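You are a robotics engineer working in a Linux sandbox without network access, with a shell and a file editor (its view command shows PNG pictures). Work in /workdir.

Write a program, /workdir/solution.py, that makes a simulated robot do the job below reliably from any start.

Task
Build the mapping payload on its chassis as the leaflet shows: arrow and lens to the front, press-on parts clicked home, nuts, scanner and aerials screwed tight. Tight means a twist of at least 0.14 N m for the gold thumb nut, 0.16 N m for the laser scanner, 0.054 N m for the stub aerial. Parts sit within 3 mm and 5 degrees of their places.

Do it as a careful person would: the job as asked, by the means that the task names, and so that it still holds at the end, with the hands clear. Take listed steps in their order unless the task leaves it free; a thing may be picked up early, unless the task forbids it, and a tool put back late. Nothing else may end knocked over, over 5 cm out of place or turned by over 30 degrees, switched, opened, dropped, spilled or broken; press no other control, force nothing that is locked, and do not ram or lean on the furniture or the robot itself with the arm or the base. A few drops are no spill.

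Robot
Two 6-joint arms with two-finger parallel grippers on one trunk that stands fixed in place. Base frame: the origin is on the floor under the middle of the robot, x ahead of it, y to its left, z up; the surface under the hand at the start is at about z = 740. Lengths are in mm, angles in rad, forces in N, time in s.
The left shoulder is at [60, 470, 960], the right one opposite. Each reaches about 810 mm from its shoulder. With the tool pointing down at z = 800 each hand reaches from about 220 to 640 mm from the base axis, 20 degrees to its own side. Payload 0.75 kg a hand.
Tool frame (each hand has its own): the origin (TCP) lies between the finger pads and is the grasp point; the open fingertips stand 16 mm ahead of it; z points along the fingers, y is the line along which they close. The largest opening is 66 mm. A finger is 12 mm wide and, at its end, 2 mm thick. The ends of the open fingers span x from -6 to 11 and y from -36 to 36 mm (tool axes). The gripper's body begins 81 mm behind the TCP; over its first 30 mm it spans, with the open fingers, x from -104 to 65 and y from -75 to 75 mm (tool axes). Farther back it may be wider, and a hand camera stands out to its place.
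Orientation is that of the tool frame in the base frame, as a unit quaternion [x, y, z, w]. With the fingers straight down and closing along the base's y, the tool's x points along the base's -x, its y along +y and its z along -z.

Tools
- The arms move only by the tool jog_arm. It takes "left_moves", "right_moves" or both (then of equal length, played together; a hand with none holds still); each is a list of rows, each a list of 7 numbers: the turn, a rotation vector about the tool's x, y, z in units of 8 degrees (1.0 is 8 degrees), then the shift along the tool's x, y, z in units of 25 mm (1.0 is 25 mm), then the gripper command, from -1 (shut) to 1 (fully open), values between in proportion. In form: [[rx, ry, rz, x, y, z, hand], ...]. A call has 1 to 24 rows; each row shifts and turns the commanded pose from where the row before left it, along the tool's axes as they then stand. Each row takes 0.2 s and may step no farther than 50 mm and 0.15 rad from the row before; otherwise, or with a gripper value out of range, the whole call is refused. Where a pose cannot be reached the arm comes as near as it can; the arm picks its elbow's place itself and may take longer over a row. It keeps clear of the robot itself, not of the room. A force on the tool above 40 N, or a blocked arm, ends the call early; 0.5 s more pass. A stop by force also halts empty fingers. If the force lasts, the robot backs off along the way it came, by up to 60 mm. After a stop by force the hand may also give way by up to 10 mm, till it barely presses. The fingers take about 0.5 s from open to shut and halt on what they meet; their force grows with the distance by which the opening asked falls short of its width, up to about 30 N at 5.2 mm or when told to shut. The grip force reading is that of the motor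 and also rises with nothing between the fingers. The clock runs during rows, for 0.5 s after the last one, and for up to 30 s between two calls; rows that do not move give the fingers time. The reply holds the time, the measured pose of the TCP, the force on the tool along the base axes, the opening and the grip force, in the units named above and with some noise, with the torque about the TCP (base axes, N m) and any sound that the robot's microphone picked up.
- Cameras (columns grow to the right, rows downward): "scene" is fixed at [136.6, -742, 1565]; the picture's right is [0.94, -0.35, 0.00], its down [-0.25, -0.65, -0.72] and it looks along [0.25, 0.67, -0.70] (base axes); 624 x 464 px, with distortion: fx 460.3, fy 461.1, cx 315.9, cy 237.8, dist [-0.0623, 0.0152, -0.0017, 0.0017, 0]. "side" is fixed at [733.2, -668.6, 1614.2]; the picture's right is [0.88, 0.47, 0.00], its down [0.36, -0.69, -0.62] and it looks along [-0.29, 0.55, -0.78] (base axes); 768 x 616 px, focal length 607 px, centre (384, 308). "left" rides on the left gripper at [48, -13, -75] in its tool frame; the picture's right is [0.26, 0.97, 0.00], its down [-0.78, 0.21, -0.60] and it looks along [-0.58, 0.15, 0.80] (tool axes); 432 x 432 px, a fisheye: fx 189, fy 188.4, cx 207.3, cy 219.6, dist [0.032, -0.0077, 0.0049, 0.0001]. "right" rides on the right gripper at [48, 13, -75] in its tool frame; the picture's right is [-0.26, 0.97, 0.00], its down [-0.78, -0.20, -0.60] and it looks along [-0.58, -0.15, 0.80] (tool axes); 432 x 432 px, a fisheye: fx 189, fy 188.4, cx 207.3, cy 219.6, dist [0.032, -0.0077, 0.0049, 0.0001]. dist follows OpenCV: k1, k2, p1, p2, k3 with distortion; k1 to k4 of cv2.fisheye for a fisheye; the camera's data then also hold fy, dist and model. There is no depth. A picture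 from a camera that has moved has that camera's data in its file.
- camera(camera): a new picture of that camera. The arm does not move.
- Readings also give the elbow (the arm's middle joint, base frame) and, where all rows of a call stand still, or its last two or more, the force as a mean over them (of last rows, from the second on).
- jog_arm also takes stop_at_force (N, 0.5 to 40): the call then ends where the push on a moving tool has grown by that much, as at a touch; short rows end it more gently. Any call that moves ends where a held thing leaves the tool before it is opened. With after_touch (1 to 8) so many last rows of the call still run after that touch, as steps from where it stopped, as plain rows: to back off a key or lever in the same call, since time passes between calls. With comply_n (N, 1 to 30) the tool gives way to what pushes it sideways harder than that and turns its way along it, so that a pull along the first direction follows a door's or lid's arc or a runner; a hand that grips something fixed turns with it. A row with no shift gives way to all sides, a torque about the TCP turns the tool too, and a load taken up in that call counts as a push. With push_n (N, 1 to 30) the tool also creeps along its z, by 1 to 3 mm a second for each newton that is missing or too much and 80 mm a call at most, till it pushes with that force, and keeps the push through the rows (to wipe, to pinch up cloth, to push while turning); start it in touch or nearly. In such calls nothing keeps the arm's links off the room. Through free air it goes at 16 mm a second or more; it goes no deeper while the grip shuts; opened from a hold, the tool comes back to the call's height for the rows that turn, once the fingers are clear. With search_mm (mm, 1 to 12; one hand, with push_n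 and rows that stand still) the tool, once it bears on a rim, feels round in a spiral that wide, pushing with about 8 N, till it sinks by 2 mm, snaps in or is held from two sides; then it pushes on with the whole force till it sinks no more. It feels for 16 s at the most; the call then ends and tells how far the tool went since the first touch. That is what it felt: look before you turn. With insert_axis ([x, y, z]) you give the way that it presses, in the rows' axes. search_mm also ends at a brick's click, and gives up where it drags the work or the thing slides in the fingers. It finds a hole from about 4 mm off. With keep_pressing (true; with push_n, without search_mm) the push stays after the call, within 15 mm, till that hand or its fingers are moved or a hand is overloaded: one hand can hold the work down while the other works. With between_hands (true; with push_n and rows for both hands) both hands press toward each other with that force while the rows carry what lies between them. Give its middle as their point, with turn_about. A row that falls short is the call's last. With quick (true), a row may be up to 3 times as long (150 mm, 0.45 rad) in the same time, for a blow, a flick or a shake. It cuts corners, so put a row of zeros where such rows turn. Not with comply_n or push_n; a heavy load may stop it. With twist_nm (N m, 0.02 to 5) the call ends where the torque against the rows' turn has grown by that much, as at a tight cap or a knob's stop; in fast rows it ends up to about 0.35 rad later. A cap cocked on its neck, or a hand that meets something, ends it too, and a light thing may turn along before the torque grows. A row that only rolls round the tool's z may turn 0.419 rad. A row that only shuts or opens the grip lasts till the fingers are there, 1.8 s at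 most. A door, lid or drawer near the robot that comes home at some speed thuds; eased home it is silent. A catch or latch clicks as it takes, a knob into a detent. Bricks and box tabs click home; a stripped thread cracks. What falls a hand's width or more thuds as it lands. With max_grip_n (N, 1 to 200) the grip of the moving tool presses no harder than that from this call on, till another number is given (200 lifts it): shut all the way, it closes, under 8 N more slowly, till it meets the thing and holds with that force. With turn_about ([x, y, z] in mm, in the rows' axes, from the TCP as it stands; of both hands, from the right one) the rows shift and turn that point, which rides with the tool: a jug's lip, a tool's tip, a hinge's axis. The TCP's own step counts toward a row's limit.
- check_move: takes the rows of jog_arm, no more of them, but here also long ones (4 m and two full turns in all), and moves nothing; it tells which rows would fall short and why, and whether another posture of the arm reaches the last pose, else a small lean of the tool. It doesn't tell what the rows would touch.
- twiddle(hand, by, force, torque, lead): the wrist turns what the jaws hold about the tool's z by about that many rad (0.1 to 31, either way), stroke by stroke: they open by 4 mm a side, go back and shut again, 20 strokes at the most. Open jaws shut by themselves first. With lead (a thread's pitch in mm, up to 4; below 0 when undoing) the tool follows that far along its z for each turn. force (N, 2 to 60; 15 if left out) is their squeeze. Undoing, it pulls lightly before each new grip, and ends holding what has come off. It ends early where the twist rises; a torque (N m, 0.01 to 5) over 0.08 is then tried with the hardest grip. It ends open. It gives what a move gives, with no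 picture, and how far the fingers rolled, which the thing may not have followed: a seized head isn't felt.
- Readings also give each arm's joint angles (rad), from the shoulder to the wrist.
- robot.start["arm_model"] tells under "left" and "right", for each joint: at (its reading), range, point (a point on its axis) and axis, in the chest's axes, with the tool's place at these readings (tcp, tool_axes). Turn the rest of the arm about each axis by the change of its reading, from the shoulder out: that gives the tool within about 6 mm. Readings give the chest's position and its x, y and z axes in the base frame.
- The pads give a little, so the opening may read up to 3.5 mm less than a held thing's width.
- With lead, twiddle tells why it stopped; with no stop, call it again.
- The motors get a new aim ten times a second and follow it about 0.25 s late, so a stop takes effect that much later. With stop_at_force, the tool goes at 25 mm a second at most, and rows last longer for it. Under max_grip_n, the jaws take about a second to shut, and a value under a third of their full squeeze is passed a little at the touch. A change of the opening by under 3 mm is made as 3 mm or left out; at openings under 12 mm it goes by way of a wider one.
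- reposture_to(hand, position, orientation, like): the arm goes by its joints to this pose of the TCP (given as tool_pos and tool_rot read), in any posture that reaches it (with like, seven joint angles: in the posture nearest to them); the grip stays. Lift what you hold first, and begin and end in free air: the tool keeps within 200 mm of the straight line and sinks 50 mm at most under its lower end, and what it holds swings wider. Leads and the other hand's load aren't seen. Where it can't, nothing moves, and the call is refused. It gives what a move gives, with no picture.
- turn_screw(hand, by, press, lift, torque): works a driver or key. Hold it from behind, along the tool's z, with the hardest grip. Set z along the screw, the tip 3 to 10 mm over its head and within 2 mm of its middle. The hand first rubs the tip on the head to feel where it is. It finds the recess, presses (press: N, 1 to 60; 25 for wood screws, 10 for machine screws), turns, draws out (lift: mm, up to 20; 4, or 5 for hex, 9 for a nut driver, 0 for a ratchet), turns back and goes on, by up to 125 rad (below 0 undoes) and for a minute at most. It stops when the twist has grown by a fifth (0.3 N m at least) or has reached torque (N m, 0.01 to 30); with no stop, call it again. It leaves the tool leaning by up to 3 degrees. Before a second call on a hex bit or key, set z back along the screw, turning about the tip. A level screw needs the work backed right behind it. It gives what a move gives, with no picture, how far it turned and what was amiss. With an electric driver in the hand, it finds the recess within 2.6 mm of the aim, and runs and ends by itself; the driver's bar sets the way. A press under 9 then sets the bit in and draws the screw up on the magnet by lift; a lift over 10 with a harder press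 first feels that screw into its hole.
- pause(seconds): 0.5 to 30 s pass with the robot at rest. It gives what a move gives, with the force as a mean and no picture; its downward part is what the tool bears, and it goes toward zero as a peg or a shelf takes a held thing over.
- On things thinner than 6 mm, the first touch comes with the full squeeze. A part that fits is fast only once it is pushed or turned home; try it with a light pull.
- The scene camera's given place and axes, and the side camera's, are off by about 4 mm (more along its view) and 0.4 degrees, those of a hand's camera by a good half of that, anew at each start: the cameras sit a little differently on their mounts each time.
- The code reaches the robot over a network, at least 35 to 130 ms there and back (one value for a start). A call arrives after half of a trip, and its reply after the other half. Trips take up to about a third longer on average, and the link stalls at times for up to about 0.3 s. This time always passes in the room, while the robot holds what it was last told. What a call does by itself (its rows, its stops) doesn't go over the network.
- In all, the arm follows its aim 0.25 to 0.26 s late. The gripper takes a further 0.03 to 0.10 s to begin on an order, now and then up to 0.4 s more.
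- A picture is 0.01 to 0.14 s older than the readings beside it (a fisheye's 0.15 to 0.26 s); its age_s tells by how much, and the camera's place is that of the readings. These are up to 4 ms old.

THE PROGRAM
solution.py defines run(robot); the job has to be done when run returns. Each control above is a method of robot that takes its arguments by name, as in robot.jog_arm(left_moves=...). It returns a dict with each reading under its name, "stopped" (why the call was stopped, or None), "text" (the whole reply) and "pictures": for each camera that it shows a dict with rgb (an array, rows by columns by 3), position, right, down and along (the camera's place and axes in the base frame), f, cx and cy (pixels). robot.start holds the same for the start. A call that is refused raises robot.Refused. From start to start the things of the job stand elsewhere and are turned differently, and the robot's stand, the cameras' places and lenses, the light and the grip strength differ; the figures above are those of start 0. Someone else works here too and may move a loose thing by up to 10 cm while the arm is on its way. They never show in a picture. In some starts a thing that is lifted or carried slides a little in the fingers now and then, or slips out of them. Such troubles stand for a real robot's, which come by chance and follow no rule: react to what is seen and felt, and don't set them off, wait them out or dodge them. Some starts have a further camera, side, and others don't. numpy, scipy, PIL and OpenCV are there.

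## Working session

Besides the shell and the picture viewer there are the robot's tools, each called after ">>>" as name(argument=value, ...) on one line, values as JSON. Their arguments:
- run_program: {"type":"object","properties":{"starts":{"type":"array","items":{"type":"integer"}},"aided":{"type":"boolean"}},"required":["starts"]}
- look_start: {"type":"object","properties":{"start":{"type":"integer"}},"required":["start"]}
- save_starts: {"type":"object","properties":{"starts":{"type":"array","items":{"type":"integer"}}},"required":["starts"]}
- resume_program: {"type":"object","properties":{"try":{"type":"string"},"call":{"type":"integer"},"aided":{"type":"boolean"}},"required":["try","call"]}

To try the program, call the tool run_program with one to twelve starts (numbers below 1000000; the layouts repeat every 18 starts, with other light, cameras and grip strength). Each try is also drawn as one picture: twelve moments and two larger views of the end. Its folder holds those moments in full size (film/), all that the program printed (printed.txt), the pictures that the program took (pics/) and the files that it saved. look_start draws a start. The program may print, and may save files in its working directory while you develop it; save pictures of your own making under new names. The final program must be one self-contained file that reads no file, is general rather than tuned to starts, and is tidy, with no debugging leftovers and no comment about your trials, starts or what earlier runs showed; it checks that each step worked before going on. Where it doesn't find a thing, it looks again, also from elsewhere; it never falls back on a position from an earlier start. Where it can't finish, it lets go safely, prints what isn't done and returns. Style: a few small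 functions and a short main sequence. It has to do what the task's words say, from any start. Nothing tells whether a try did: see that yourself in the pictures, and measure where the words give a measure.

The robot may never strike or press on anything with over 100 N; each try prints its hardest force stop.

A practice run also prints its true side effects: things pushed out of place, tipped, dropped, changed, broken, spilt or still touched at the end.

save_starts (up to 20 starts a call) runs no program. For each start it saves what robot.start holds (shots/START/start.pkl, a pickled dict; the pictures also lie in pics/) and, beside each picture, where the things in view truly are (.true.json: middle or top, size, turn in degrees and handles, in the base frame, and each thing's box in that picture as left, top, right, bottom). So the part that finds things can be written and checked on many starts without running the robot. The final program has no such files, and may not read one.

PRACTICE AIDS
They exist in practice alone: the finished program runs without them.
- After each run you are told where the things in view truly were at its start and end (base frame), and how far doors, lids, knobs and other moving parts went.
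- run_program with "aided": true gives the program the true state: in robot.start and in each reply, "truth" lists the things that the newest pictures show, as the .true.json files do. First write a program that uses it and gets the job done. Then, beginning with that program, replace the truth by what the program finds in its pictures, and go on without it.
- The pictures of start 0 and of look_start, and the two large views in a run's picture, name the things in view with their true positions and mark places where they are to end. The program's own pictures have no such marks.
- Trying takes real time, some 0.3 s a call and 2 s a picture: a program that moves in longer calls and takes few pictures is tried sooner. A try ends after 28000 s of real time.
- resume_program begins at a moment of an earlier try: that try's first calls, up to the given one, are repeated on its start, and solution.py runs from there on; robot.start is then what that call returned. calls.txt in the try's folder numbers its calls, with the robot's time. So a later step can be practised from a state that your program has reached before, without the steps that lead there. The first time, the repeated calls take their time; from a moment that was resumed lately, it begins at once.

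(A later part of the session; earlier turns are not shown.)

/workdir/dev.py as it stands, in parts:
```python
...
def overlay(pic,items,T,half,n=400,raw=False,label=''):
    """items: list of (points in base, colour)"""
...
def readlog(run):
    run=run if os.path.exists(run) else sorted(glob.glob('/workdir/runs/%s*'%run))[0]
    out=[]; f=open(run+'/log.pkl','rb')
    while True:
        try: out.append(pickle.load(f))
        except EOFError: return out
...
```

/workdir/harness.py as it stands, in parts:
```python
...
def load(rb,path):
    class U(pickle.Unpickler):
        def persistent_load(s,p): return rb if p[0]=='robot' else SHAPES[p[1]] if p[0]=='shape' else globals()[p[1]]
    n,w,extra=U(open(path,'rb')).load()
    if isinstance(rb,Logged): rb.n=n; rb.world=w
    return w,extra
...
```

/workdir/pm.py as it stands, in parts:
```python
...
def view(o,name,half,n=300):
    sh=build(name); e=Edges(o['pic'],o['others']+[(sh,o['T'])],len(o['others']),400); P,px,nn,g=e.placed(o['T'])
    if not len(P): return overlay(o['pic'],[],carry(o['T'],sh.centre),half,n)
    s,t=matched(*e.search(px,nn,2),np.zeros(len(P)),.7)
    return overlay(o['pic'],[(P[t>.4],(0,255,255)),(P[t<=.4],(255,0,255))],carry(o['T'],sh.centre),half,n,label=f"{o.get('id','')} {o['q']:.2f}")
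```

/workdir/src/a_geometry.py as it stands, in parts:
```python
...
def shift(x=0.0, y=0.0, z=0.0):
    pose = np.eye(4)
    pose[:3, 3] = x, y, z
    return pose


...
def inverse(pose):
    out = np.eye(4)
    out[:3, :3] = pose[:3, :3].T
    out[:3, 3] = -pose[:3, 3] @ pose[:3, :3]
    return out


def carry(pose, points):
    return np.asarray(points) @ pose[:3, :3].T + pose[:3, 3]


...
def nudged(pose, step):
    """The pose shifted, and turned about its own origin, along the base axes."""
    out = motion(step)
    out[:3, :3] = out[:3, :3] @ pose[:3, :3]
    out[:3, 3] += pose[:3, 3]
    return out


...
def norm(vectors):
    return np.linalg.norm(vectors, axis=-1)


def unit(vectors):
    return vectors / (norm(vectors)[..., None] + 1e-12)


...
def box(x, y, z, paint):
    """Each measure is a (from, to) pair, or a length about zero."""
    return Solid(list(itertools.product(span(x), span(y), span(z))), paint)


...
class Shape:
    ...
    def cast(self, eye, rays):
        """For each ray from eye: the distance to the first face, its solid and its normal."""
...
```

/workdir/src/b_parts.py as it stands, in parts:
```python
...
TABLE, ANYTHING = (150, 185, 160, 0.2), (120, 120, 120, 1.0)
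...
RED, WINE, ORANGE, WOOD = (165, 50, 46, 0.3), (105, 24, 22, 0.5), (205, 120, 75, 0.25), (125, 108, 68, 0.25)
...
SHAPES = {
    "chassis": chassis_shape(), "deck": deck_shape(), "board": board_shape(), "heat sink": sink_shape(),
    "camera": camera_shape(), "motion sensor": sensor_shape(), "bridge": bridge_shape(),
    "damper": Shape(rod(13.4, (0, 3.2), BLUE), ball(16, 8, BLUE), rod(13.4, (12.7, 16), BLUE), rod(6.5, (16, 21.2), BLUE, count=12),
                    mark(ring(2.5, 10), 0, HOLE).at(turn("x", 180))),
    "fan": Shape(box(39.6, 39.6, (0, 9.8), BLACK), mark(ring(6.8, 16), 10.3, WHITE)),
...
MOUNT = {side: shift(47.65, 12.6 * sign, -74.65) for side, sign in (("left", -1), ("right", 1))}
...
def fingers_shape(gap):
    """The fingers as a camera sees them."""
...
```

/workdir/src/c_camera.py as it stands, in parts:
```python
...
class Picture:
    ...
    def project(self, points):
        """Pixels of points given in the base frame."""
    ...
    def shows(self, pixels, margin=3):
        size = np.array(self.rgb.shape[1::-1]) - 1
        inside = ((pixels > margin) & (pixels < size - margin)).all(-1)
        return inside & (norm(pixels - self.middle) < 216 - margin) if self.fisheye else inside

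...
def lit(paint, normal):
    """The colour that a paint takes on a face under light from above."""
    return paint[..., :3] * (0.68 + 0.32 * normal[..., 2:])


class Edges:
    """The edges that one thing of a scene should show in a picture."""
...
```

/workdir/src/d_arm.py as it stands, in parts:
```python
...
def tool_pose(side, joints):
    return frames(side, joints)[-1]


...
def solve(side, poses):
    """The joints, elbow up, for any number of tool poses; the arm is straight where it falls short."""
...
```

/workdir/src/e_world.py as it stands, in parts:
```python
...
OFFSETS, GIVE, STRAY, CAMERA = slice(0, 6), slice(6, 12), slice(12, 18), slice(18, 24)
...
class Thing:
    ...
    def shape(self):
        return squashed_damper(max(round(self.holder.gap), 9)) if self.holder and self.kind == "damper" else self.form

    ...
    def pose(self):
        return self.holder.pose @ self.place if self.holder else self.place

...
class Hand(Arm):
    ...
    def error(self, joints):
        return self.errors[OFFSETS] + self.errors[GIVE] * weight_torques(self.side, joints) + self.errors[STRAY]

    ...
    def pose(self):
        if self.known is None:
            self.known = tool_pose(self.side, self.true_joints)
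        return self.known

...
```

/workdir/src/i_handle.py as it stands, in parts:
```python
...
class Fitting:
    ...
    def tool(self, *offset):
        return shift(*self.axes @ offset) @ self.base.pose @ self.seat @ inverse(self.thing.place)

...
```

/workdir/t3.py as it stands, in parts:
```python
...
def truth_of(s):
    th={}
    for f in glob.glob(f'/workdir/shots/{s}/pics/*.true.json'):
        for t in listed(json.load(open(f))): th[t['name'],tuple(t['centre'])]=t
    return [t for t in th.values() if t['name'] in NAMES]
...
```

```bash
cd /workdir && cat > src/f_find.py <<'EOF'
# ----------------------------------------------------------------------------
# Finding things: a shape is drawn in many poses and compared with the picture
# ----------------------------------------------------------------------------

Find = collections.namedtuple("Find", "score pose")
ANY_COLOUR = 2e-7


def density(colours, paints, shade):
    """How likely colours (points by anything by 3) are for lit paints, allowing for shade and gleam."""
    tone = paints[:, :3]
    scatter = (shade ** 2 * tone[:, :, None] * tone[:, None] + (70 * paints[:, 3, None, None]) ** 2
               + (3.5 + 0.025 * norm(tone))[:, None, None] ** 2 * np.eye(3))
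    root = np.linalg.cholesky(np.linalg.inv(scatter))
    misfit = (((colours - tone[:, None]).astype(np.float32) @ root.astype(np.float32)) ** 2).sum(-1)
    return np.linalg.det(root)[:, None].astype(np.float32) / 15.7 / (1 + misfit / 6) ** 4.5


def bare(picture):
    """For each pixel, how likely its colour is for the table."""
    table = np.array([[*(0.9 * np.array(TABLE[:3])), 0.12]])
    return density(picture.smooth.reshape(1, -1, 3), table, 0.2).reshape(picture.smooth.shape[:2])


def covered(picture, scene):
    """For each pixel, whether something known is seen there, or nothing."""
    rows, columns = picture.rgb.shape[:2]
    pixels = np.stack(np.meshgrid(np.arange(1, columns, 3), np.arange(1, rows, 3)), -1)
    _, thing, _, _, paint = cast(scene, picture.pose[:3, 3], picture.rays(pixels).reshape(-1, 3))
    mask = ((thing >= 0) | (paint[:, 3] >= 1)).reshape(pixels.shape[:2]) | ~picture.shows(pixels, 6)
    return cv2.dilate(cv2.resize(mask.astype(np.uint8), (columns, rows), interpolation=cv2.INTER_NEAREST), np.ones((3, 3)))


class Sight:
    """A picture, made ready for a search among the things that are known."""

    def __init__(self, picture, scene):
        self.picture, self.scene = picture, scene
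        self.layers = np.dstack([bare(picture) / ANY_COLOUR, 1 - covered(picture, scene)]).astype(np.float32)

    def read(self, points):
        """At each point: the colour, the odds that it is the table's, and whether it is open to view."""
        pixels = self.picture.project(points)
        table, open_to_view = np.moveaxis(self.picture.colours(pixels, self.layers), -1, 0)
        return self.picture.colours(pixels), table, open_to_view

    def match(self, shape, pose, offsets, cells=22):
        """The best of some shifts of a pose; the score is the evidence for the thing, summed over its face in mm2."""
        eye = self.picture.pose[:3, 3]
        ahead = unit(carry(pose, shape.centre) - eye)
        across = unit(np.cross(ahead, pose[:3, np.argmax(shape.high - shape.low)] + 0.01))
        axes = np.array([across, np.cross(ahead, across)])
        corners = carry(pose, shape.points) - eye
        seen = corners @ axes.T / (corners @ ahead)[:, None]
        step = np.sqrt(np.ptp(seen, axis=0).prod()) / cells
        grid = np.stack(np.meshgrid(*(np.arange(a - 2 * step, b + 2.5 * step, step) for a, b in zip(seen.min(0), seen.max(0)))), -1)
        rays = unit(ahead + grid.reshape(-1, 2) @ axes)
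        depth, thing, _, normal, paint = cast([(shape, pose)], eye, rays)
        hit = thing == 0
        if not hit.any():
            return Find(-np.inf, pose)
        rim = ~hit & (cv2.dilate(hit.reshape(grid.shape[:2]).astype(np.uint8), np.ones((5, 5))).ravel() > 0)
        points = eye + np.vstack([rays[hit] * depth[hit, None], rays[rim] * depth[hit].mean()])
        colours, table, open_to_view = self.read(points[:, None] + offsets)
        count = hit.sum()
        own = density(colours[:count], np.c_[lit(paint, normal), paint[:, 3]][hit], 0.27) / ANY_COLOUR
        evidence = np.vstack([np.log((0.75 * own + 0.25 + 0.01 * table[:count]) / (1 + 0.1 * table[:count])),
                              np.log((0.3 + table[count:]) / (3 + table[count:]))])
        scores = (evidence * open_to_view).sum(0) * (step * depth[hit].mean()) ** 2
        return Find(scores.max(), shift(*offsets[scores.argmax()]) @ pose)


def lattice(reach, count):
    """Level shifts on a square grid."""
    ticks = np.linspace(-reach, reach, count)
    return np.array(list(itertools.product(ticks, ticks, [0])))
EOF
cat > t7.py <<'EOF'
from dev import *
from t3 import truth_of
for s in range(18):
    st=pickle.load(open(f'shots/{s}/start.pkl','rb')); ae=[t for t in truth_of(s) if 'aerial' in t['name']][0]['centre']; true=np.array([ae[0]-17,ae[1]+301]); out=[]
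    for name,d in st['pictures'].items():
        pic=Picture(d); t0=time.time()
        sc=[(fingers_shape(66),pic.pose@inverse(MOUNT[name]))] if name in MOUNT else []
        f=Sight(pic,sc).match(SHAPES['chassis'],shift(500,0,740),lattice(240,41))
        out.append('%s %s %.0f'%(name,(f.pose[:2,3]-true).round(),f.score/1e3))
    print(s,true,' | '.join(out),'%.2f'%(time.time()-t0))
EOF
python3 t7.py
```

```text
0 [505.   0.] scene [-5. 12.] 85 | right [ 31. -12.] 73 | left [-5.  0.] 36 | side [-5.  0.] 97 0.18
1 [505. -50.] scene [-17.  14.] 85 | right [19.  2.] 62 | left [-5. 14.] 26 | side [ 7. 14.] 77 0.13
2 [455. -50.] scene [  9. -10.] 105 | right [-3.  2.] 65 | left [-3. 14.] 64 | side [-3.  2.] 66 0.12
3 [555.   0.] scene [5. 0.] 74 | right [5. 0.] 43 | left [17.  0.] 52 | side [5. 0.] 103 0.22
4 [505.   0.] scene [-5. 12.] 70 | right [-5.  0.] 64 | left [ 7. 24.] 48 | side [ 7. 12.] 66 0.17
5 [455. -50.] scene [ 9. 14.] 75 | right [ 9. 14.] 64 | left [ -3. -10.] 58 | side [9. 2.] 74 0.13
6 [455.   0.] scene [ 9. 12.] 81 | right [-3. 24.] 68 | left [45.  0.] 66 | side [-3.  0.] 86 0.14
7 [455.  50.] scene [-3. -2.] 97 | right [ 9. -2.] 61 | left [ -3. -14.] 59 | side [ 9. 10.] 78 0.18
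8 [455.  50.] scene [-3. 10.] 86 | right [ -3. -14.] 67 | left [-3. -2.] 69 | side [-3. -2.] 88 0.14
9 [505.  50.] scene [ 7. 22.] 40 | right [ 79. 190.] -2 | left [ 7. 22.] 49 | side [ 7. 10.] 71 0.13
10 [555.   0.] scene [17.  0.] 91 | right [  5. -24.] 38 | left [-31. -12.] 48 | side [5. 0.] 94 0.14
11 [ 455. -150.] scene [9. 6.] 67 | right [21. -6.] 88 | left [-3. 18.] 48 | side [-3.  6.] 72 0.13
12 [505.   0.] scene [-5.  0.] 77 | right [-5.  0.] 57 | left [-5.  0.] 58 | side [ -5. -12.] 79 0.15
13 [455. -50.] scene [9. 2.] 65 | right [9. 2.] 67 | left [-15. -22.] 88 | side [-15.   2.] 80 0.16
14 [505.   0.] scene [ 7. 24.] 85 | right [ 235. -180.] 47 | left [7. 0.] 49 | side [ -5. -12.] 89 0.21
15 [455. -50.] scene [285. -46.] 41 | right [-3.  2.] 74 | left [ -3. -22.] 62 | side [-3.  2.] 87 0.14
16 [555. -50.] scene [ 5. 26.] 85 | right [-19.  14.] 59 | left [ 5. 26.] 23 | side [-7. 14.] 73 0.15
17 [555. -50.] scene [ -7. -10.] 63 | right [ -7. -10.] 82 | left [185. 134.] 32 | side [-7.  2.] 61 0.19
```

>>> run_program(starts=[0,1,2,3,4,5,6,7,8], aided=true)

```text
start 0: the program ran to its end; ended at 149 s after 71 calls; force stops 0; side effects: none; picture: runs/026_start0/film.png
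truly, at the start (base frame, mm): sensor deck middle [596.0, 382.0, 779.0], turned 176.0 degrees; red heat sink middle [701.0, 282.0, 749.0], turned 84.0 degrees; orange motion sensor middle [409.0, 74.0, 750.0], turned 35.0 degrees; blue bridge middle [611.0, -342.0, 767.0], turned 112.0 degrees; blue damper middle [461.0, 256.0, 748.0], turned 61.0 degrees; blue damper middle [345.0, 76.0, 748.0], turned -128.0 degrees; blue damper middle [366.0, -8.0, 748.0], turned 154.0 degrees; blue damper middle [425.0, -153.0, 748.0], turned 68.0 degrees; computer board middle [295.0, 274.0, 748.0], turned -167.0 degrees; small fan middle [565.0, 511.0, 746.0], turned 76.0 degrees; white camera middle [646.0, -216.0, 751.0], turned -41.0 degrees; gold thumb nut middle [474.0, -240.0, 746.0], turned -82.0 degrees; gold thumb nut middle [393.0, -316.0, 746.0], turned -82.0 degrees; laser scanner middle [492.0, -461.0, 766.0], turned -62.0 degrees; red data drive middle [265.0, -179.0, 746.0], turned 53.0 degrees; stub aerial middle [522.0, -301.0, 787.0], turned -90.0 degrees
truly, at the end (base frame, mm): sensor deck middle [596.0, 382.0, 779.0], turned 176.0 degrees; red heat sink middle [701.0, 282.0, 749.0], turned 84.0 degrees; orange motion sensor middle [409.0, 74.0, 750.0], turned 35.0 degrees; blue bridge middle [611.0, -342.0, 767.0], turned 112.0 degrees; blue damper middle [461.0, 256.0, 748.0], turned 61.0 degrees; blue damper middle [345.0, 76.0, 748.0], turned -128.0 degrees; blue damper middle [366.0, -8.0, 748.0], turned 154.0 degrees; blue damper middle [425.0, -153.0, 748.0], turned 68.0 degrees; computer board middle [295.0, 274.0, 748.0], turned -167.0 degrees; small fan middle [565.0, 511.0, 746.0], turned 76.0 degrees; white camera middle [646.0, -216.0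, 751.0], turned -41.0 degrees; gold thumb nut middle [474.0, -240.0, 746.0], turned -82.0 degrees; gold thumb nut middle [393.0, -316.0, 746.0], turned -82.0 degrees; laser scanner middle [492.0, -461.0, 766.0], turned -62.0 degrees; red data drive middle [265.0, -179.0, 746.0], turned 53.0 degrees; stub aerial middle [522.0, -301.0, 787.0], turned -90.0 degrees

start 1: the program ran to its end; ended at 149 s after 70 calls; force stops 0; side effects: none; picture: runs/026_start1/film.png
truly, at the start (base frame, mm): sensor deck middle [564.0, 70.0, 779.0], turned -6.0 degrees; red heat sink middle [469.0, 446.0, 749.0], turned 113.0 degrees; orange motion sensor middle [430.0, 233.0, 750.0], turned 6.0 degrees; blue bridge middle [377.0, -148.0, 767.0], turned 67.0 degrees; blue damper middle [384.0, -50.0, 748.0], turned -142.0 degrees; blue damper middle [436.0, 357.0, 748.0], turned -174.0 degrees; blue damper middle [349.0, 279.0, 748.0], turned -82.0 degrees; blue damper middle [364.0, 103.0, 748.0], turned 94.0 degrees; computer board middle [685.0, 318.0, 748.0], turned 123.0 degrees; small fan middle [524.0, 155.0, 746.0], turned -169.0 degrees; white camera middle [673.0, -276.0, 751.0], turned 106.0 degrees; gold thumb nut middle [557.0, -257.0, 746.0], turned -92.0 degrees; gold thumb nut middle [338.0, -292.0, 746.0], turned -78.0 degrees; laser scanner middle [489.0, -527.0, 766.0], turned -106.0 degrees; red data drive middle [350.0, -382.0, 746.0], turned 132.0 degrees; stub aerial middle [522.0, -351.0, 787.0], turned -90.0 degrees
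truly, at the end (base frame, mm): sensor deck middle [564.0, 70.0, 779.0], turned -6.0 degrees; red heat sink middle [469.0, 446.0, 749.0], turned 113.0 degrees; orange motion sensor middle [430.0, 233.0, 750.0], turned 6.0 degrees; blue bridge middle [377.0, -148.0, 767.0], turned 67.0 degrees; blue damper middle [384.0, -50.0, 748.0], turned -142.0 degrees; blue damper middle [436.0, 357.0, 748.0], turned -174.0 degrees; blue damper middle [349.0, 279.0, 748.0], turned -82.0 degrees; blue damper middle [364.0, 103.0, 748.0], turned 94.0 degrees; computer board middle [685.0, 318.0, 748.0], turned 123.0 degrees; small fan middle [524.0, 155.0, 746.0], turned -169.0 degrees; white camera middle [673.0, -276.0, 751.0], turned 106.0 degrees; gold thumb nut middle [557.0, -257.0, 746.0], turned -92.0 degrees; gold thumb nut middle [338.0, -292.0, 746.0], turned -78.0 degrees; laser scanner middle [489.0, -527.0, 766.0], turned -106.0 degrees; red data drive middle [350.0, -382.0, 746.0], turned 132.0 degrees; stub aerial middle [522.0, -351.0, 787.0], turned -90.0 degrees

start 2: the program ran to its end; ended at 152 s after 71 calls; force stops 0; side effects: none; picture: runs/026_start2/film.png
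truly, at the start (base frame, mm): sensor deck middle [559.0, 369.0, 779.0], turned 92.0 degrees; red heat sink middle [270.0, 201.0, 749.0], turned -88.0 degrees; orange motion sensor middle [477.0, 432.0, 750.0], turned 46.0 degrees; blue bridge middle [515.0, -225.0, 767.0], turned -17.0 degrees; blue damper middle [604.0, 188.0, 748.0], turned -56.0 degrees; blue damper middle [316.0, 40.0, 748.0], turned -49.0 degrees; blue damper middle [226.0, 288.0, 748.0], turned -71.0 degrees; blue damper middle [575.0, -96.0, 748.0], turned 69.0 degrees; computer board middle [448.0, 141.0, 748.0], turned -138.0 degrees; small fan middle [473.0, 236.0, 746.0], turned -163.0 degrees; white camera middle [384.0, -285.0, 751.0], turned -112.0 degrees; gold thumb nut middle [317.0, -286.0, 746.0], turned -103.0 degrees; gold thumb nut middle [331.0, -359.0, 746.0], turned 157.0 degrees; laser scanner middle [529.0, -458.0, 766.0], turned -96.0 degrees; red data drive middle [240.0, -28.0, 746.0], turned 117.0 degrees; stub aerial middle [472.0, -351.0, 787.0], turned -90.0 degrees
truly, at the end (base frame, mm): sensor deck middle [559.0, 369.0, 779.0], turned 92.0 degrees; red heat sink middle [270.0, 201.0, 749.0], turned -88.0 degrees; orange motion sensor middle [477.0, 432.0, 750.0], turned 46.0 degrees; blue bridge middle [515.0, -225.0, 767.0], turned -17.0 degrees; blue damper middle [604.0, 188.0, 748.0], turned -56.0 degrees; blue damper middle [316.0, 40.0, 748.0], turned -49.0 degrees; blue damper middle [226.0, 288.0, 748.0], turned -71.0 degrees; blue damper middle [575.0, -96.0, 748.0], turned 69.0 degrees; computer board middle [448.0, 141.0, 748.0], turned -138.0 degrees; small fan middle [473.0, 236.0, 746.0], turned -163.0 degrees; white camera middle [384.0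, -285.0, 751.0], turned -112.0 degrees; gold thumb nut middle [317.0, -286.0, 746.0], turned -103.0 degrees; gold thumb nut middle [331.0, -359.0, 746.0], turned 157.0 degrees; laser scanner middle [529.0, -458.0, 766.0], turned -96.0 degrees; red data drive middle [240.0, -28.0, 746.0], turned 117.0 degrees; stub aerial middle [472.0, -351.0, 787.0], turned -90.0 degrees

start 3: the program ran to its end; ended at 154 s after 71 calls; force stops 0; side effects: none; picture: runs/026_start3/film.png
truly, at the start (base frame, mm): sensor deck middle [699.0, 217.0, 780.0], turned -103.0 degrees; red heat sink middle [425.0, 143.0, 749.0], turned 92.0 degrees; orange motion sensor middle [593.0, 242.0, 750.0], turned -127.0 degrees; blue bridge middle [638.0, -205.0, 767.0], turned 111.0 degrees; blue damper middle [388.0, 247.0, 748.0], turned 62.0 degrees; blue damper middle [373.0, 75.0, 748.0], turned -79.0 degrees; blue damper middle [349.0, 8.0, 748.0], turned 141.0 degrees; blue damper middle [449.0, -40.0, 748.0], turned 56.0 degrees; computer board middle [494.0, 253.0, 748.0], turned -99.0 degrees; small fan middle [440.0, 472.0, 746.0], turned 31.0 degrees; white camera middle [411.0, -291.0, 751.0], turned 78.0 degrees; gold thumb nut middle [483.0, -237.0, 746.0], turned -118.0 degrees; gold thumb nut middle [461.0, -389.0, 746.0], turned -91.0 degrees; laser scanner middle [558.0, -437.0, 766.0], turned -92.0 degrees; red data drive middle [394.0, -182.0, 746.0], turned 173.0 degrees; stub aerial middle [572.0, -301.0, 787.0], turned -90.0 degrees
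truly, at the end (base frame, mm): sensor deck middle [699.0, 217.0, 780.0], turned -103.0 degrees; red heat sink middle [425.0, 143.0, 749.0], turned 92.0 degrees; orange motion sensor middle [593.0, 242.0, 750.0], turned -127.0 degrees; blue bridge middle [638.0, -205.0, 767.0], turned 111.0 degrees; blue damper middle [388.0, 247.0, 748.0], turned 62.0 degrees; blue damper middle [373.0, 75.0, 748.0], turned -79.0 degrees; blue damper middle [349.0, 8.0, 748.0], turned 141.0 degrees; blue damper middle [449.0, -40.0, 748.0], turned 56.0 degrees; computer board middle [494.0, 253.0, 748.0], turned -99.0 degrees; small fan middle [440.0, 472.0, 746.0], turned 31.0 degrees; white camera middle [411.0, -291.0, 751.0], turned 78.0 degrees; gold thumb nut middle [483.0, -237.0, 746.0], turned -118.0 degrees; gold thumb nut middle [461.0, -389.0, 746.0], turned -91.0 degrees; laser scanner middle [558.0, -437.0, 766.0], turned -92.0 degrees; red data drive middle [394.0, -182.0, 746.0], turned 173.0 degrees; stub aerial middle [572.0, -301.0, 787.0], turned -90.0 degrees

start 4: the program ran to its end; ended at 151 s after 71 calls; force stops 0; side effects: none; picture: runs/026_start4/film.png
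truly, at the start (base frame, mm): sensor deck middle [601.0, 413.0, 780.0], turned 104.0 degrees; red heat sink middle [299.0, 46.0, 749.0], turned -67.0 degrees; orange motion sensor middle [433.0, 177.0, 750.0], turned 42.0 degrees; blue bridge middle [605.0, -198.0, 767.0], turned 15.0 degrees; blue damper middle [248.0, 115.0, 748.0], turned 93.0 degrees; blue damper middle [383.0, 193.0, 748.0], turned -128.0 degrees; blue damper middle [474.0, 162.0, 748.0], turned -79.0 degrees; blue damper middle [353.0, -23.0, 748.0], turned 70.0 degrees; computer board middle [421.0, 278.0, 748.0], turned 91.0 degrees; small fan middle [433.0, 360.0, 746.0], turned 145.0 degrees; white camera middle [292.0, -371.0, 751.0], turned 159.0 degrees; gold thumb nut middle [573.0, -291.0, 746.0], turned -115.0 degrees; gold thumb nut middle [437.0, -343.0, 746.0], turned -127.0 degrees; laser scanner middle [556.0, -424.0, 766.0], turned -93.0 degrees; red data drive middle [474.0, -166.0, 746.0], turned 43.0 degrees; stub aerial middle [522.0, -301.0, 787.0], turned -90.0 degrees
truly, at the end (base frame, mm): sensor deck middle [601.0, 413.0, 780.0], turned 104.0 degrees; red heat sink middle [299.0, 46.0, 749.0], turned -67.0 degrees; orange motion sensor middle [433.0, 177.0, 750.0], turned 42.0 degrees; blue bridge middle [605.0, -198.0, 767.0], turned 15.0 degrees; blue damper middle [248.0, 115.0, 748.0], turned 93.0 degrees; blue damper middle [383.0, 193.0, 748.0], turned -128.0 degrees; blue damper middle [474.0, 162.0, 748.0], turned -79.0 degrees; blue damper middle [353.0, -23.0, 748.0], turned 70.0 degrees; computer board middle [421.0, 278.0, 748.0], turned 91.0 degrees; small fan middle [433.0, 360.0, 746.0], turned 145.0 degrees; white camera middle [292.0, -371.0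, 751.0], turned 159.0 degrees; gold thumb nut middle [573.0, -291.0, 746.0], turned -115.0 degrees; gold thumb nut middle [437.0, -343.0, 746.0], turned -127.0 degrees; laser scanner middle [556.0, -424.0, 766.0], turned -93.0 degrees; red data drive middle [474.0, -166.0, 746.0], turned 43.0 degrees; stub aerial middle [522.0, -301.0, 787.0], turned -90.0 degrees

start 5: the program ran to its end; ended at 153 s after 71 calls; force stops 0; side effects: none; picture: runs/026_start5/film.png
truly, at the start (base frame, mm): sensor deck middle [631.0, 209.0, 774.0], turned -177.0 degrees; red heat sink middle [307.0, 165.0, 749.0], turned -165.0 degrees; orange motion sensor middle [383.0, 324.0, 750.0], turned -22.0 degrees; blue bridge middle [580.0, -388.0, 767.0], turned 177.0 degrees; blue damper middle [563.0, 376.0, 748.0], turned -157.0 degrees; blue damper middle [479.0, 286.0, 748.0], turned 4.0 degrees; blue damper middle [353.0, 283.0, 748.0], turned 11.0 degrees; blue damper middle [286.0, -111.0, 748.0], turned -52.0 degrees; computer board middle [304.0, 4.0, 748.0], turned -106.0 degrees; small fan middle [591.0, 463.0, 746.0], turned 144.0 degrees; white camera middle [547.0, -208.0, 751.0], turned 30.0 degrees; gold thumb nut middle [431.0, -270.0, 746.0], turned -97.0 degrees; gold thumb nut middle [337.0, -372.0, 746.0], turned -96.0 degrees; laser scanner middle [496.0, -502.0, 766.0], turned -126.0 degrees; red data drive middle [373.0, -248.0, 746.0], turned 0.0 degrees; stub aerial middle [472.0, -351.0, 787.0], turned -90.0 degrees
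truly, at the end (base frame, mm): sensor deck middle [631.0, 209.0, 774.0], turned -177.0 degrees; red heat sink middle [307.0, 165.0, 749.0], turned -165.0 degrees; orange motion sensor middle [383.0, 324.0, 750.0], turned -22.0 degrees; blue bridge middle [580.0, -388.0, 767.0], turned 177.0 degrees; blue damper middle [563.0, 376.0, 748.0], turned -157.0 degrees; blue damper middle [479.0, 286.0, 748.0], turned 4.0 degrees; blue damper middle [353.0, 283.0, 748.0], turned 11.0 degrees; blue damper middle [286.0, -111.0, 748.0], turned -52.0 degrees; computer board middle [304.0, 4.0, 748.0], turned -106.0 degrees; small fan middle [591.0, 463.0, 746.0], turned 144.0 degrees; white camera middle [547.0, -208.0, 751.0], turned 30.0 degrees; gold thumb nut middle [431.0, -270.0, 746.0], turned -97.0 degrees; gold thumb nut middle [337.0, -372.0, 746.0], turned -96.0 degrees; laser scanner middle [496.0, -502.0, 766.0], turned -126.0 degrees; red data drive middle [373.0, -248.0, 746.0], turned 0.0 degrees; stub aerial middle [472.0, -351.0, 787.0], turned -90.0 degrees

start 6: the program ran to its end; ended at 156 s after 71 calls; force stops 0; side effects: none; picture: runs/026_start6/film.png
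truly, at the start (base frame, mm): sensor deck middle [616.0, 322.0, 771.0], turned 89.0 degrees; red heat sink middle [341.0, 262.0, 749.0], turned 42.0 degrees; orange motion sensor middle [434.0, 271.0, 750.0], turned 25.0 degrees; blue bridge middle [615.0, -339.0, 767.0], turned 81.0 degrees; blue damper middle [307.0, 114.0, 748.0], turned 92.0 degrees; blue damper middle [428.0, 405.0, 748.0], turned 98.0 degrees; blue damper middle [565.0, 84.0, 748.0], turned 10.0 degrees; blue damper middle [609.0, 41.0, 748.0], turned -172.0 degrees; computer board middle [308.0, -38.0, 748.0], turned 19.0 degrees; small fan middle [228.0, 120.0, 746.0], turned -96.0 degrees; white camera middle [513.0, -322.0, 751.0], turned -97.0 degrees; gold thumb nut middle [421.0, -224.0, 746.0], turned 168.0 degrees; gold thumb nut middle [324.0, -261.0, 746.0], turned -121.0 degrees; laser scanner middle [317.0, -329.0, 766.0], turned -58.0 degrees; red data drive middle [238.0, -430.0, 746.0], turned -52.0 degrees; stub aerial middle [472.0, -301.0, 787.0], turned -90.0 degrees
truly, at the end (base frame, mm): sensor deck middle [616.0, 322.0, 771.0], turned 89.0 degrees; red heat sink middle [341.0, 262.0, 749.0], turned 42.0 degrees; orange motion sensor middle [434.0, 271.0, 750.0], turned 25.0 degrees; blue bridge middle [615.0, -339.0, 767.0], turned 81.0 degrees; blue damper middle [307.0, 114.0, 748.0], turned 92.0 degrees; blue damper middle [428.0, 405.0, 748.0], turned 98.0 degrees; blue damper middle [565.0, 84.0, 748.0], turned 10.0 degrees; blue damper middle [609.0, 41.0, 748.0], turned -172.0 degrees; computer board middle [308.0, -38.0, 748.0], turned 19.0 degrees; small fan middle [228.0, 120.0, 746.0], turned -96.0 degrees; white camera middle [513.0, -322.0, 751.0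], turned -97.0 degrees; gold thumb nut middle [421.0, -224.0, 746.0], turned 168.0 degrees; gold thumb nut middle [324.0, -261.0, 746.0], turned -121.0 degrees; laser scanner middle [317.0, -329.0, 766.0], turned -58.0 degrees; red data drive middle [238.0, -430.0, 746.0], turned -52.0 degrees; stub aerial middle [472.0, -301.0, 787.0], turned -90.0 degrees

start 7: the program ran to its end; ended at 156 s after 71 calls; force stops 0; side effects: none; picture: runs/026_start7/film.png
truly, at the start (base frame, mm): sensor deck middle [599.0, 397.0, 779.0], turned 92.0 degrees; red heat sink middle [595.0, 152.0, 749.0], turned 77.0 degrees; orange motion sensor middle [415.0, 222.0, 750.0], turned -8.0 degrees; blue bridge middle [583.0, -105.0, 767.0], turned -150.0 degrees; blue damper middle [305.0, 509.0, 748.0], turned -104.0 degrees; blue damper middle [397.0, 507.0, 748.0], turned -32.0 degrees; blue damper middle [511.0, 536.0, 748.0], turned -68.0 degrees; blue damper middle [574.0, 222.0, 748.0], turned -179.0 degrees; computer board middle [334.0, 294.0, 748.0], turned -140.0 degrees; small fan middle [472.0, 262.0, 746.0], turned -124.0 degrees; white camera middle [685.0, -231.0, 751.0], turned -100.0 degrees; gold thumb nut middle [443.0, -147.0, 746.0], turned -96.0 degrees; gold thumb nut middle [353.0, -289.0, 746.0], turned -122.0 degrees; laser scanner middle [445.0, -405.0, 766.0], turned -61.0 degrees; red data drive middle [315.0, -18.0, 746.0], turned 169.0 degrees; stub aerial middle [472.0, -251.0, 787.0], turned -90.0 degrees
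truly, at the end (base frame, mm): sensor deck middle [599.0, 397.0, 779.0], turned 92.0 degrees; red heat sink middle [595.0, 152.0, 749.0], turned 77.0 degrees; orange motion sensor middle [415.0, 222.0, 750.0], turned -8.0 degrees; blue bridge middle [583.0, -105.0, 767.0], turned -150.0 degrees; blue damper middle [305.0, 509.0, 748.0], turned -104.0 degrees; blue damper middle [397.0, 507.0, 748.0], turned -32.0 degrees; blue damper middle [511.0, 536.0, 748.0], turned -68.0 degrees; blue damper middle [574.0, 222.0, 748.0], turned -179.0 degrees; computer board middle [334.0, 294.0, 748.0], turned -140.0 degrees; small fan middle [472.0, 262.0, 746.0], turned -124.0 degrees; white camera middle [685.0, -231.0, 751.0], turned -100.0 degrees; gold thumb nut middle [443.0, -147.0, 746.0], turned -96.0 degrees; gold thumb nut middle [353.0, -289.0, 746.0], turned -122.0 degrees; laser scanner middle [445.0, -405.0, 766.0], turned -61.0 degrees; red data drive middle [315.0, -18.0, 746.0], turned 169.0 degrees; stub aerial middle [472.0, -251.0, 787.0], turned -90.0 degrees

start 8: the program ran to its end; ended at 151 s after 71 calls; force stops 0; side effects: none; picture: runs/026_start8/film.png
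truly, at the start (base frame, mm): sensor deck middle [528.0, 402.0, 783.0], turned 92.0 degrees; red heat sink middle [424.0, 345.0, 749.0], turned 40.0 degrees; orange motion sensor middle [342.0, 450.0, 750.0], turned -161.0 degrees; blue bridge middle [714.0, -199.0, 767.0], turned 96.0 degrees; blue damper middle [421.0, 257.0, 748.0], turned -148.0 degrees; blue damper middle [316.0, 79.0, 748.0], turned 31.0 degrees; blue damper middle [345.0, -62.0, 748.0], turned 153.0 degrees; blue damper middle [337.0, 28.0, 748.0], turned -119.0 degrees; computer board middle [573.0, 122.0, 748.0], turned -62.0 degrees; small fan middle [629.0, 325.0, 746.0], turned 52.0 degrees; white camera middle [585.0, -204.0, 751.0], turned -148.0 degrees; gold thumb nut middle [437.0, -113.0, 746.0], turned -77.0 degrees; gold thumb nut middle [534.0, -326.0, 746.0], turned 24.0 degrees; laser scanner middle [330.0, -317.0, 766.0], turned -115.0 degrees; red data drive middle [411.0, -196.0, 746.0], turned -174.0 degrees; stub aerial middle [472.0, -251.0, 787.0], turned -90.0 degrees
truly, at the end (base frame, mm): sensor deck middle [528.0, 402.0, 783.0], turned 92.0 degrees; red heat sink middle [424.0, 345.0, 749.0], turned 40.0 degrees; orange motion sensor middle [342.0, 450.0, 750.0], turned -161.0 degrees; blue bridge middle [714.0, -199.0, 767.0], turned 96.0 degrees; blue damper middle [421.0, 257.0, 748.0], turned -148.0 degrees; blue damper middle [316.0, 79.0, 748.0], turned 31.0 degrees; blue damper middle [345.0, -62.0, 748.0], turned 153.0 degrees; blue damper middle [337.0, 28.0, 748.0], turned -119.0 degrees; computer board middle [573.0, 122.0, 748.0], turned -62.0 degrees; small fan middle [629.0, 325.0, 746.0], turned 52.0 degrees; white camera middle [585.0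, -204.0, 751.0], turned -148.0 degrees; gold thumb nut middle [437.0, -113.0, 746.0], turned -77.0 degrees; gold thumb nut middle [534.0, -326.0, 746.0], turned 24.0 degrees; laser scanner middle [330.0, -317.0, 766.0], turned -115.0 degrees; red data drive middle [411.0, -196.0, 746.0], turned -174.0 degrees; stub aerial middle [472.0, -251.0, 787.0], turned -90.0 degrees
```

```bash
cd /workdir; cat v/load.txt | head -40; for d in runs/026*; do echo $d; cut -c1-200 $d/notes.txt | grep -v CHECK; done
```

```text
00:50:53 346 3637 0.06 0.04 0.01 2/126 4655 1
00:51:08 346 3638 0.05 0.04 0.00 1/126 4662 1
00:51:23 557 3427 0.04 0.04 0.00 2/142 4701 9
00:51:38 678 3306 0.03 0.04 0.00 1/142 4712 9
00:51:53 998 2986 0.09 0.05 0.01 2/158 4747 17
00:52:08 1077 2906 0.07 0.05 0.00 2/163 4763 19
00:52:23 1092 2892 0.05 0.04 0.00 1/163 4770 19
00:52:38 1109 2875 0.18 0.07 0.01 1/163 4777 19
00:52:53 1099 2885 0.29 0.10 0.02 2/164 4785 19
00:53:08 793 3191 0.22 0.10 0.02 2/149 4828 12
00:53:23 468 3516 0.17 0.09 0.02 2/134 4853 5
00:53:38 361 3623 0.13 0.08 0.02 1/129 4878 2
runs/026_start0
8 20s chassis [508.29   1.09 740.  ]
38 80s left [ -3.    -7.73   1.49  -0.43 -11.49 -34.64] [-0.04 -0.39 -0.5 ] [506.35  -1.34 739.98]
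41 87s chassis [505.18  -1.9  739.98]
71 149s right [-30.88 -13.9   11.47  67.98  20.7  -71.15] [1.93 0.32 3.38] [502.69  -1.28 739.98]
runs/026_start1
7 20s chassis [505.96 -48.41 740.  ]
37 79s left [ -1.44  -6.18   3.48  -2.57   1.12 -47.97] [-2.78 -3.88  0.43] [503.46 -50.24 739.97]
40 86s chassis [501.69 -51.46 739.97]
70 149s right [-19.91  -8.13   4.8   47.23  27.48  19.35] [-1.28  3.1   0.38] [500.86 -51.34 739.92]
runs/026_start2
8 21s chassis [453.1  -54.34 740.  ]
38 81s left [ -1.38  -2.95   0.43 -23.33 -13.41   5.25] [-0.6   1.31 -1.33] [454.07 -53.74 740.01]
41 88s chassis [455.99 -52.45 740.02]
71 152s right [ -4.45 -11.94   8.05  19.25 -21.46  72.52] [ 2.36 -0.26 -1.59] [456.72 -50.41 740.04]
runs/026_start3
8 21s chassis [550.69  -5.12 740.  ]
38 82s left [  8.29  -5.46  -2.44 -44.23  20.25 -33.91] [-1.2   0.52  0.44] [549.67  -3.85 739.98]
41 89s chassis [551.19  -2.48 739.98]
71 154s right [ 4.04  2.27 -9.1  -9.28 17.16  5.68] [3.19 2.87 1.63] [553.5    0.2  739.99]
runs/026_start4
8 21s chassis [503.27  -4.37 740.  ]
38 80s left [  0.44  -8.72   2.53 -14.43 -13.67  70.71] [-3.6   1.02  3.81] [506.03  -1.9  739.97]
41 88s chassis [506.06  -1.96 739.97]
71 151s right [ 2.94 -0.48 -6.18 -0.84 -3.64 30.84] [ 0.05 -1.08  1.38] [507.04  -0.69 739.99]
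runs/026_start5
8 20s chassis [452.49 -46.88 740.  ]
38 81s left [-8.51 -3.6   1.03 21.87 12.8  10.73] [ 0.39 -0.85  2.17] [450.91 -49.27 740.01]
41 89s chassis [449.39 -50.37 740.  ]
71 153s right [  2.77   1.27  -2.48 -10.11  42.77 -31.95] [0.78 0.27 0.18] [447.82 -51.31 739.99]
runs/026_start6
8 22s chassis [435.31 -13.84 740.  ]
38 83s left [  31.65   -7.54   -3.48 -122.46   36.4   -19.74] [-0.89 -0.66 -2.84] [446.36  -8.19 739.99]
41 91s chassis [447.64  -7.42 739.99]
71 156s right [ 18.93  -5.95   5.07 -58.36  12.33 -28.94] [ 1.55 -0.28 -1.03] [450.37  -3.66 740.  ]
runs/026_start7
8 21s chassis [449.21  54.58 740.  ]
38 83s left [ -4.16  -5.32   6.45   4.39  24.65 -49.38] [-1.55  0.54  3.13] [447.79  50.21 739.98]
41 90s chassis [449.26  51.49 739.99]
71 156s right [-13.92 -12.68   4.96  69.79 -21.74  82.13] [-0.79 -0.02  2.43] [452.82  54.24 739.96]
runs/026_start8
8 19s chassis [457.26  54.14 740.  ]
38 80s left [ -7.37  -8.97   6.16  11.93 -21.23  -7.03] [-0.12 -2.   -1.09] [457.39  49.81 739.96]
41 87s chassis [457.36  49.86 739.96]
71 150s right [ -7.65  -0.24  -8.3   29.58 -15.08  19.23] [ 2.19  0.94 -3.12] [458.6   51.45 739.97]
```

```bash
cd /workdir
cat > sv.py <<'EOF'
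from dev import *
from t3 import truth_of
import dev
class R: pass
def surveyed(run):
    run=sorted(glob.glob('/workdir/runs/%s'%run))[0]
    w,ex=load(R(),run+'/ck_end.pkl'); log=readlog(run); cams=[r['reply']['pictures'] for r in log if r['what']=='camera']
    pics=[]
    for side,joints,pose in ex['pics']:
        h=[h for h in w.hands if h.side==side][0]
        d=min([c[side] for c in cams if side in c],key=lambda d:norm(solve(side,Picture.__new__(Picture).__class__ and raw_pose(d)@inverse(MOUNT[side]))-joints))
        p=Picture(d); p.hand=h; p.joints=joints; p.tool=tool_pose(side,joints+h.error(joints)-h.errors[STRAY]); p.pose=p.tool@nudged(MOUNT[side],h.errors[CAMERA]); pics.append(p)
    return w,pics
def raw_pose(d):
    T=shift(*d['position']); T[:3,:3]=np.c_[d['right'],d['down'],d['along']]; return T
def ortho(w,pics,z=740,step=1.5):
    ys,xs=np.meshgrid(np.arange(680,-680,-step),np.arange(880,150,-step)); P=np.dstack([xs,ys,0*xs+z]); best=np.zeros(xs.shape); out=np.zeros(xs.shape+(3,),np.float32); n=np.zeros(xs.shape)
    for p in pics:
        s=Sight(p,[(fingers_shape(66),p.tool)]); c,t,o=s.read(P); d=P-p.pose[:3,3]; q=(o>.9)*(-d[...,2]/norm(d))**2/norm(d); n+=o>.9
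        m=q>best; out[m]=c[m]; best[m]=q[m]
    return (255*np.clip(out/255,0,1)**.8).astype(np.uint8)[...,::-1].copy(),n
if __name__=='__main__':
    ims=[]
    for r in sys.argv[1:]:
        w,pics=surveyed(r); im,n=ortho(w,pics); ims.append(im)
    cv2.imwrite('v/m.png',np.vstack([np.hstack(ims[i:i+2]) for i in range(0,len(ims),2)]))
EOF
python3 sv.py 026_start6 026_start3 026_start1 026_start8
```

```text
(no output)
```

View /workdir/v/m.png

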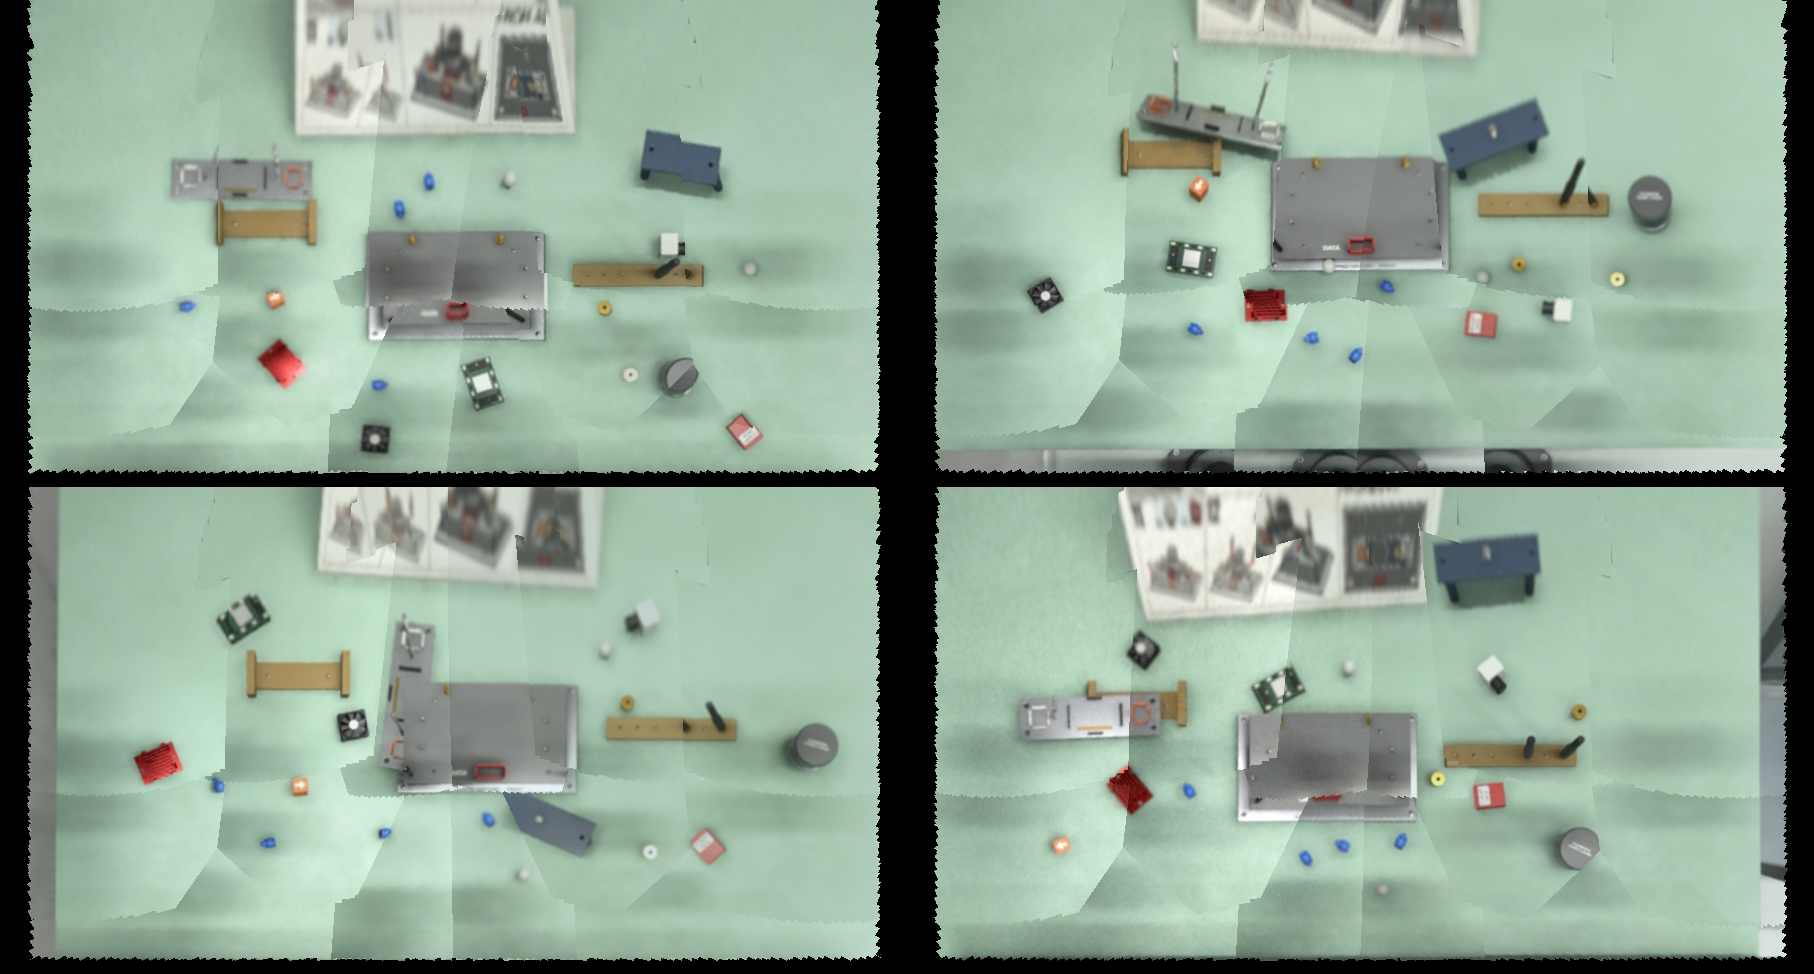

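```bash
cd /workdir && cat > t8.py <<'EOF'
from sv import *
def closest(runs,P,k=2):
    out=[]
    for run in runs:
        log=readlog(run); last=None
        for r in log:
            if r['what']=='camera': last=r
            if r['what']=='fit' and last is not None:
                d=last['reply']['pictures'][r['side']]; c=r['cam']; v=(np.array(P)-c[:3,3]); l=unit(v)@r['tool'][:3,:3]
                if unit(v)@c[:3,2]>.5 and l[0]>-.42: out.append((norm(v),d,c)); last=None
    out.sort(key=lambda a:a[0]); res=[]
    for n,d,c in out:
        if all(norm(c[:3,3]-p.pose[:3,3])>60 for p in res): p=Picture(d); p.pose=c; res.append(p)
    return res[:k]
WOODY=WOOD
rack=Shape(box(32,195,(0,8),WOOD))
cradle=Shape(box(42,130,(0,4),WOOD),[box(66,(y-5,y+5),(0,12),WOOD) for y in (70,-70)])
runs=['024_start6','025_start6','022_start6']; ims=[]
for sh,T,half,k in ((rack,shift(472,-273,740),110,3),(cradle,shift(554,283,740),95,3),(SHAPES['marker'],shift(480,-441,740),22,3),(SHAPES['marker'],shift(610,-80,740),22,3)):
    for p in closest(runs,T[:3,3],k):
        e=Edges(p,[(sh,T)],0,200); ims.append(overlay(p,[(carry(T,e.points),(0,0,255))],carry(T,sh.centre),half,400,label='%.0f'%norm(p.pose[:3,3]-T[:3,3])))
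grid(ims,4)
EOF
python3 t8.py
```

```text
(no output)
```

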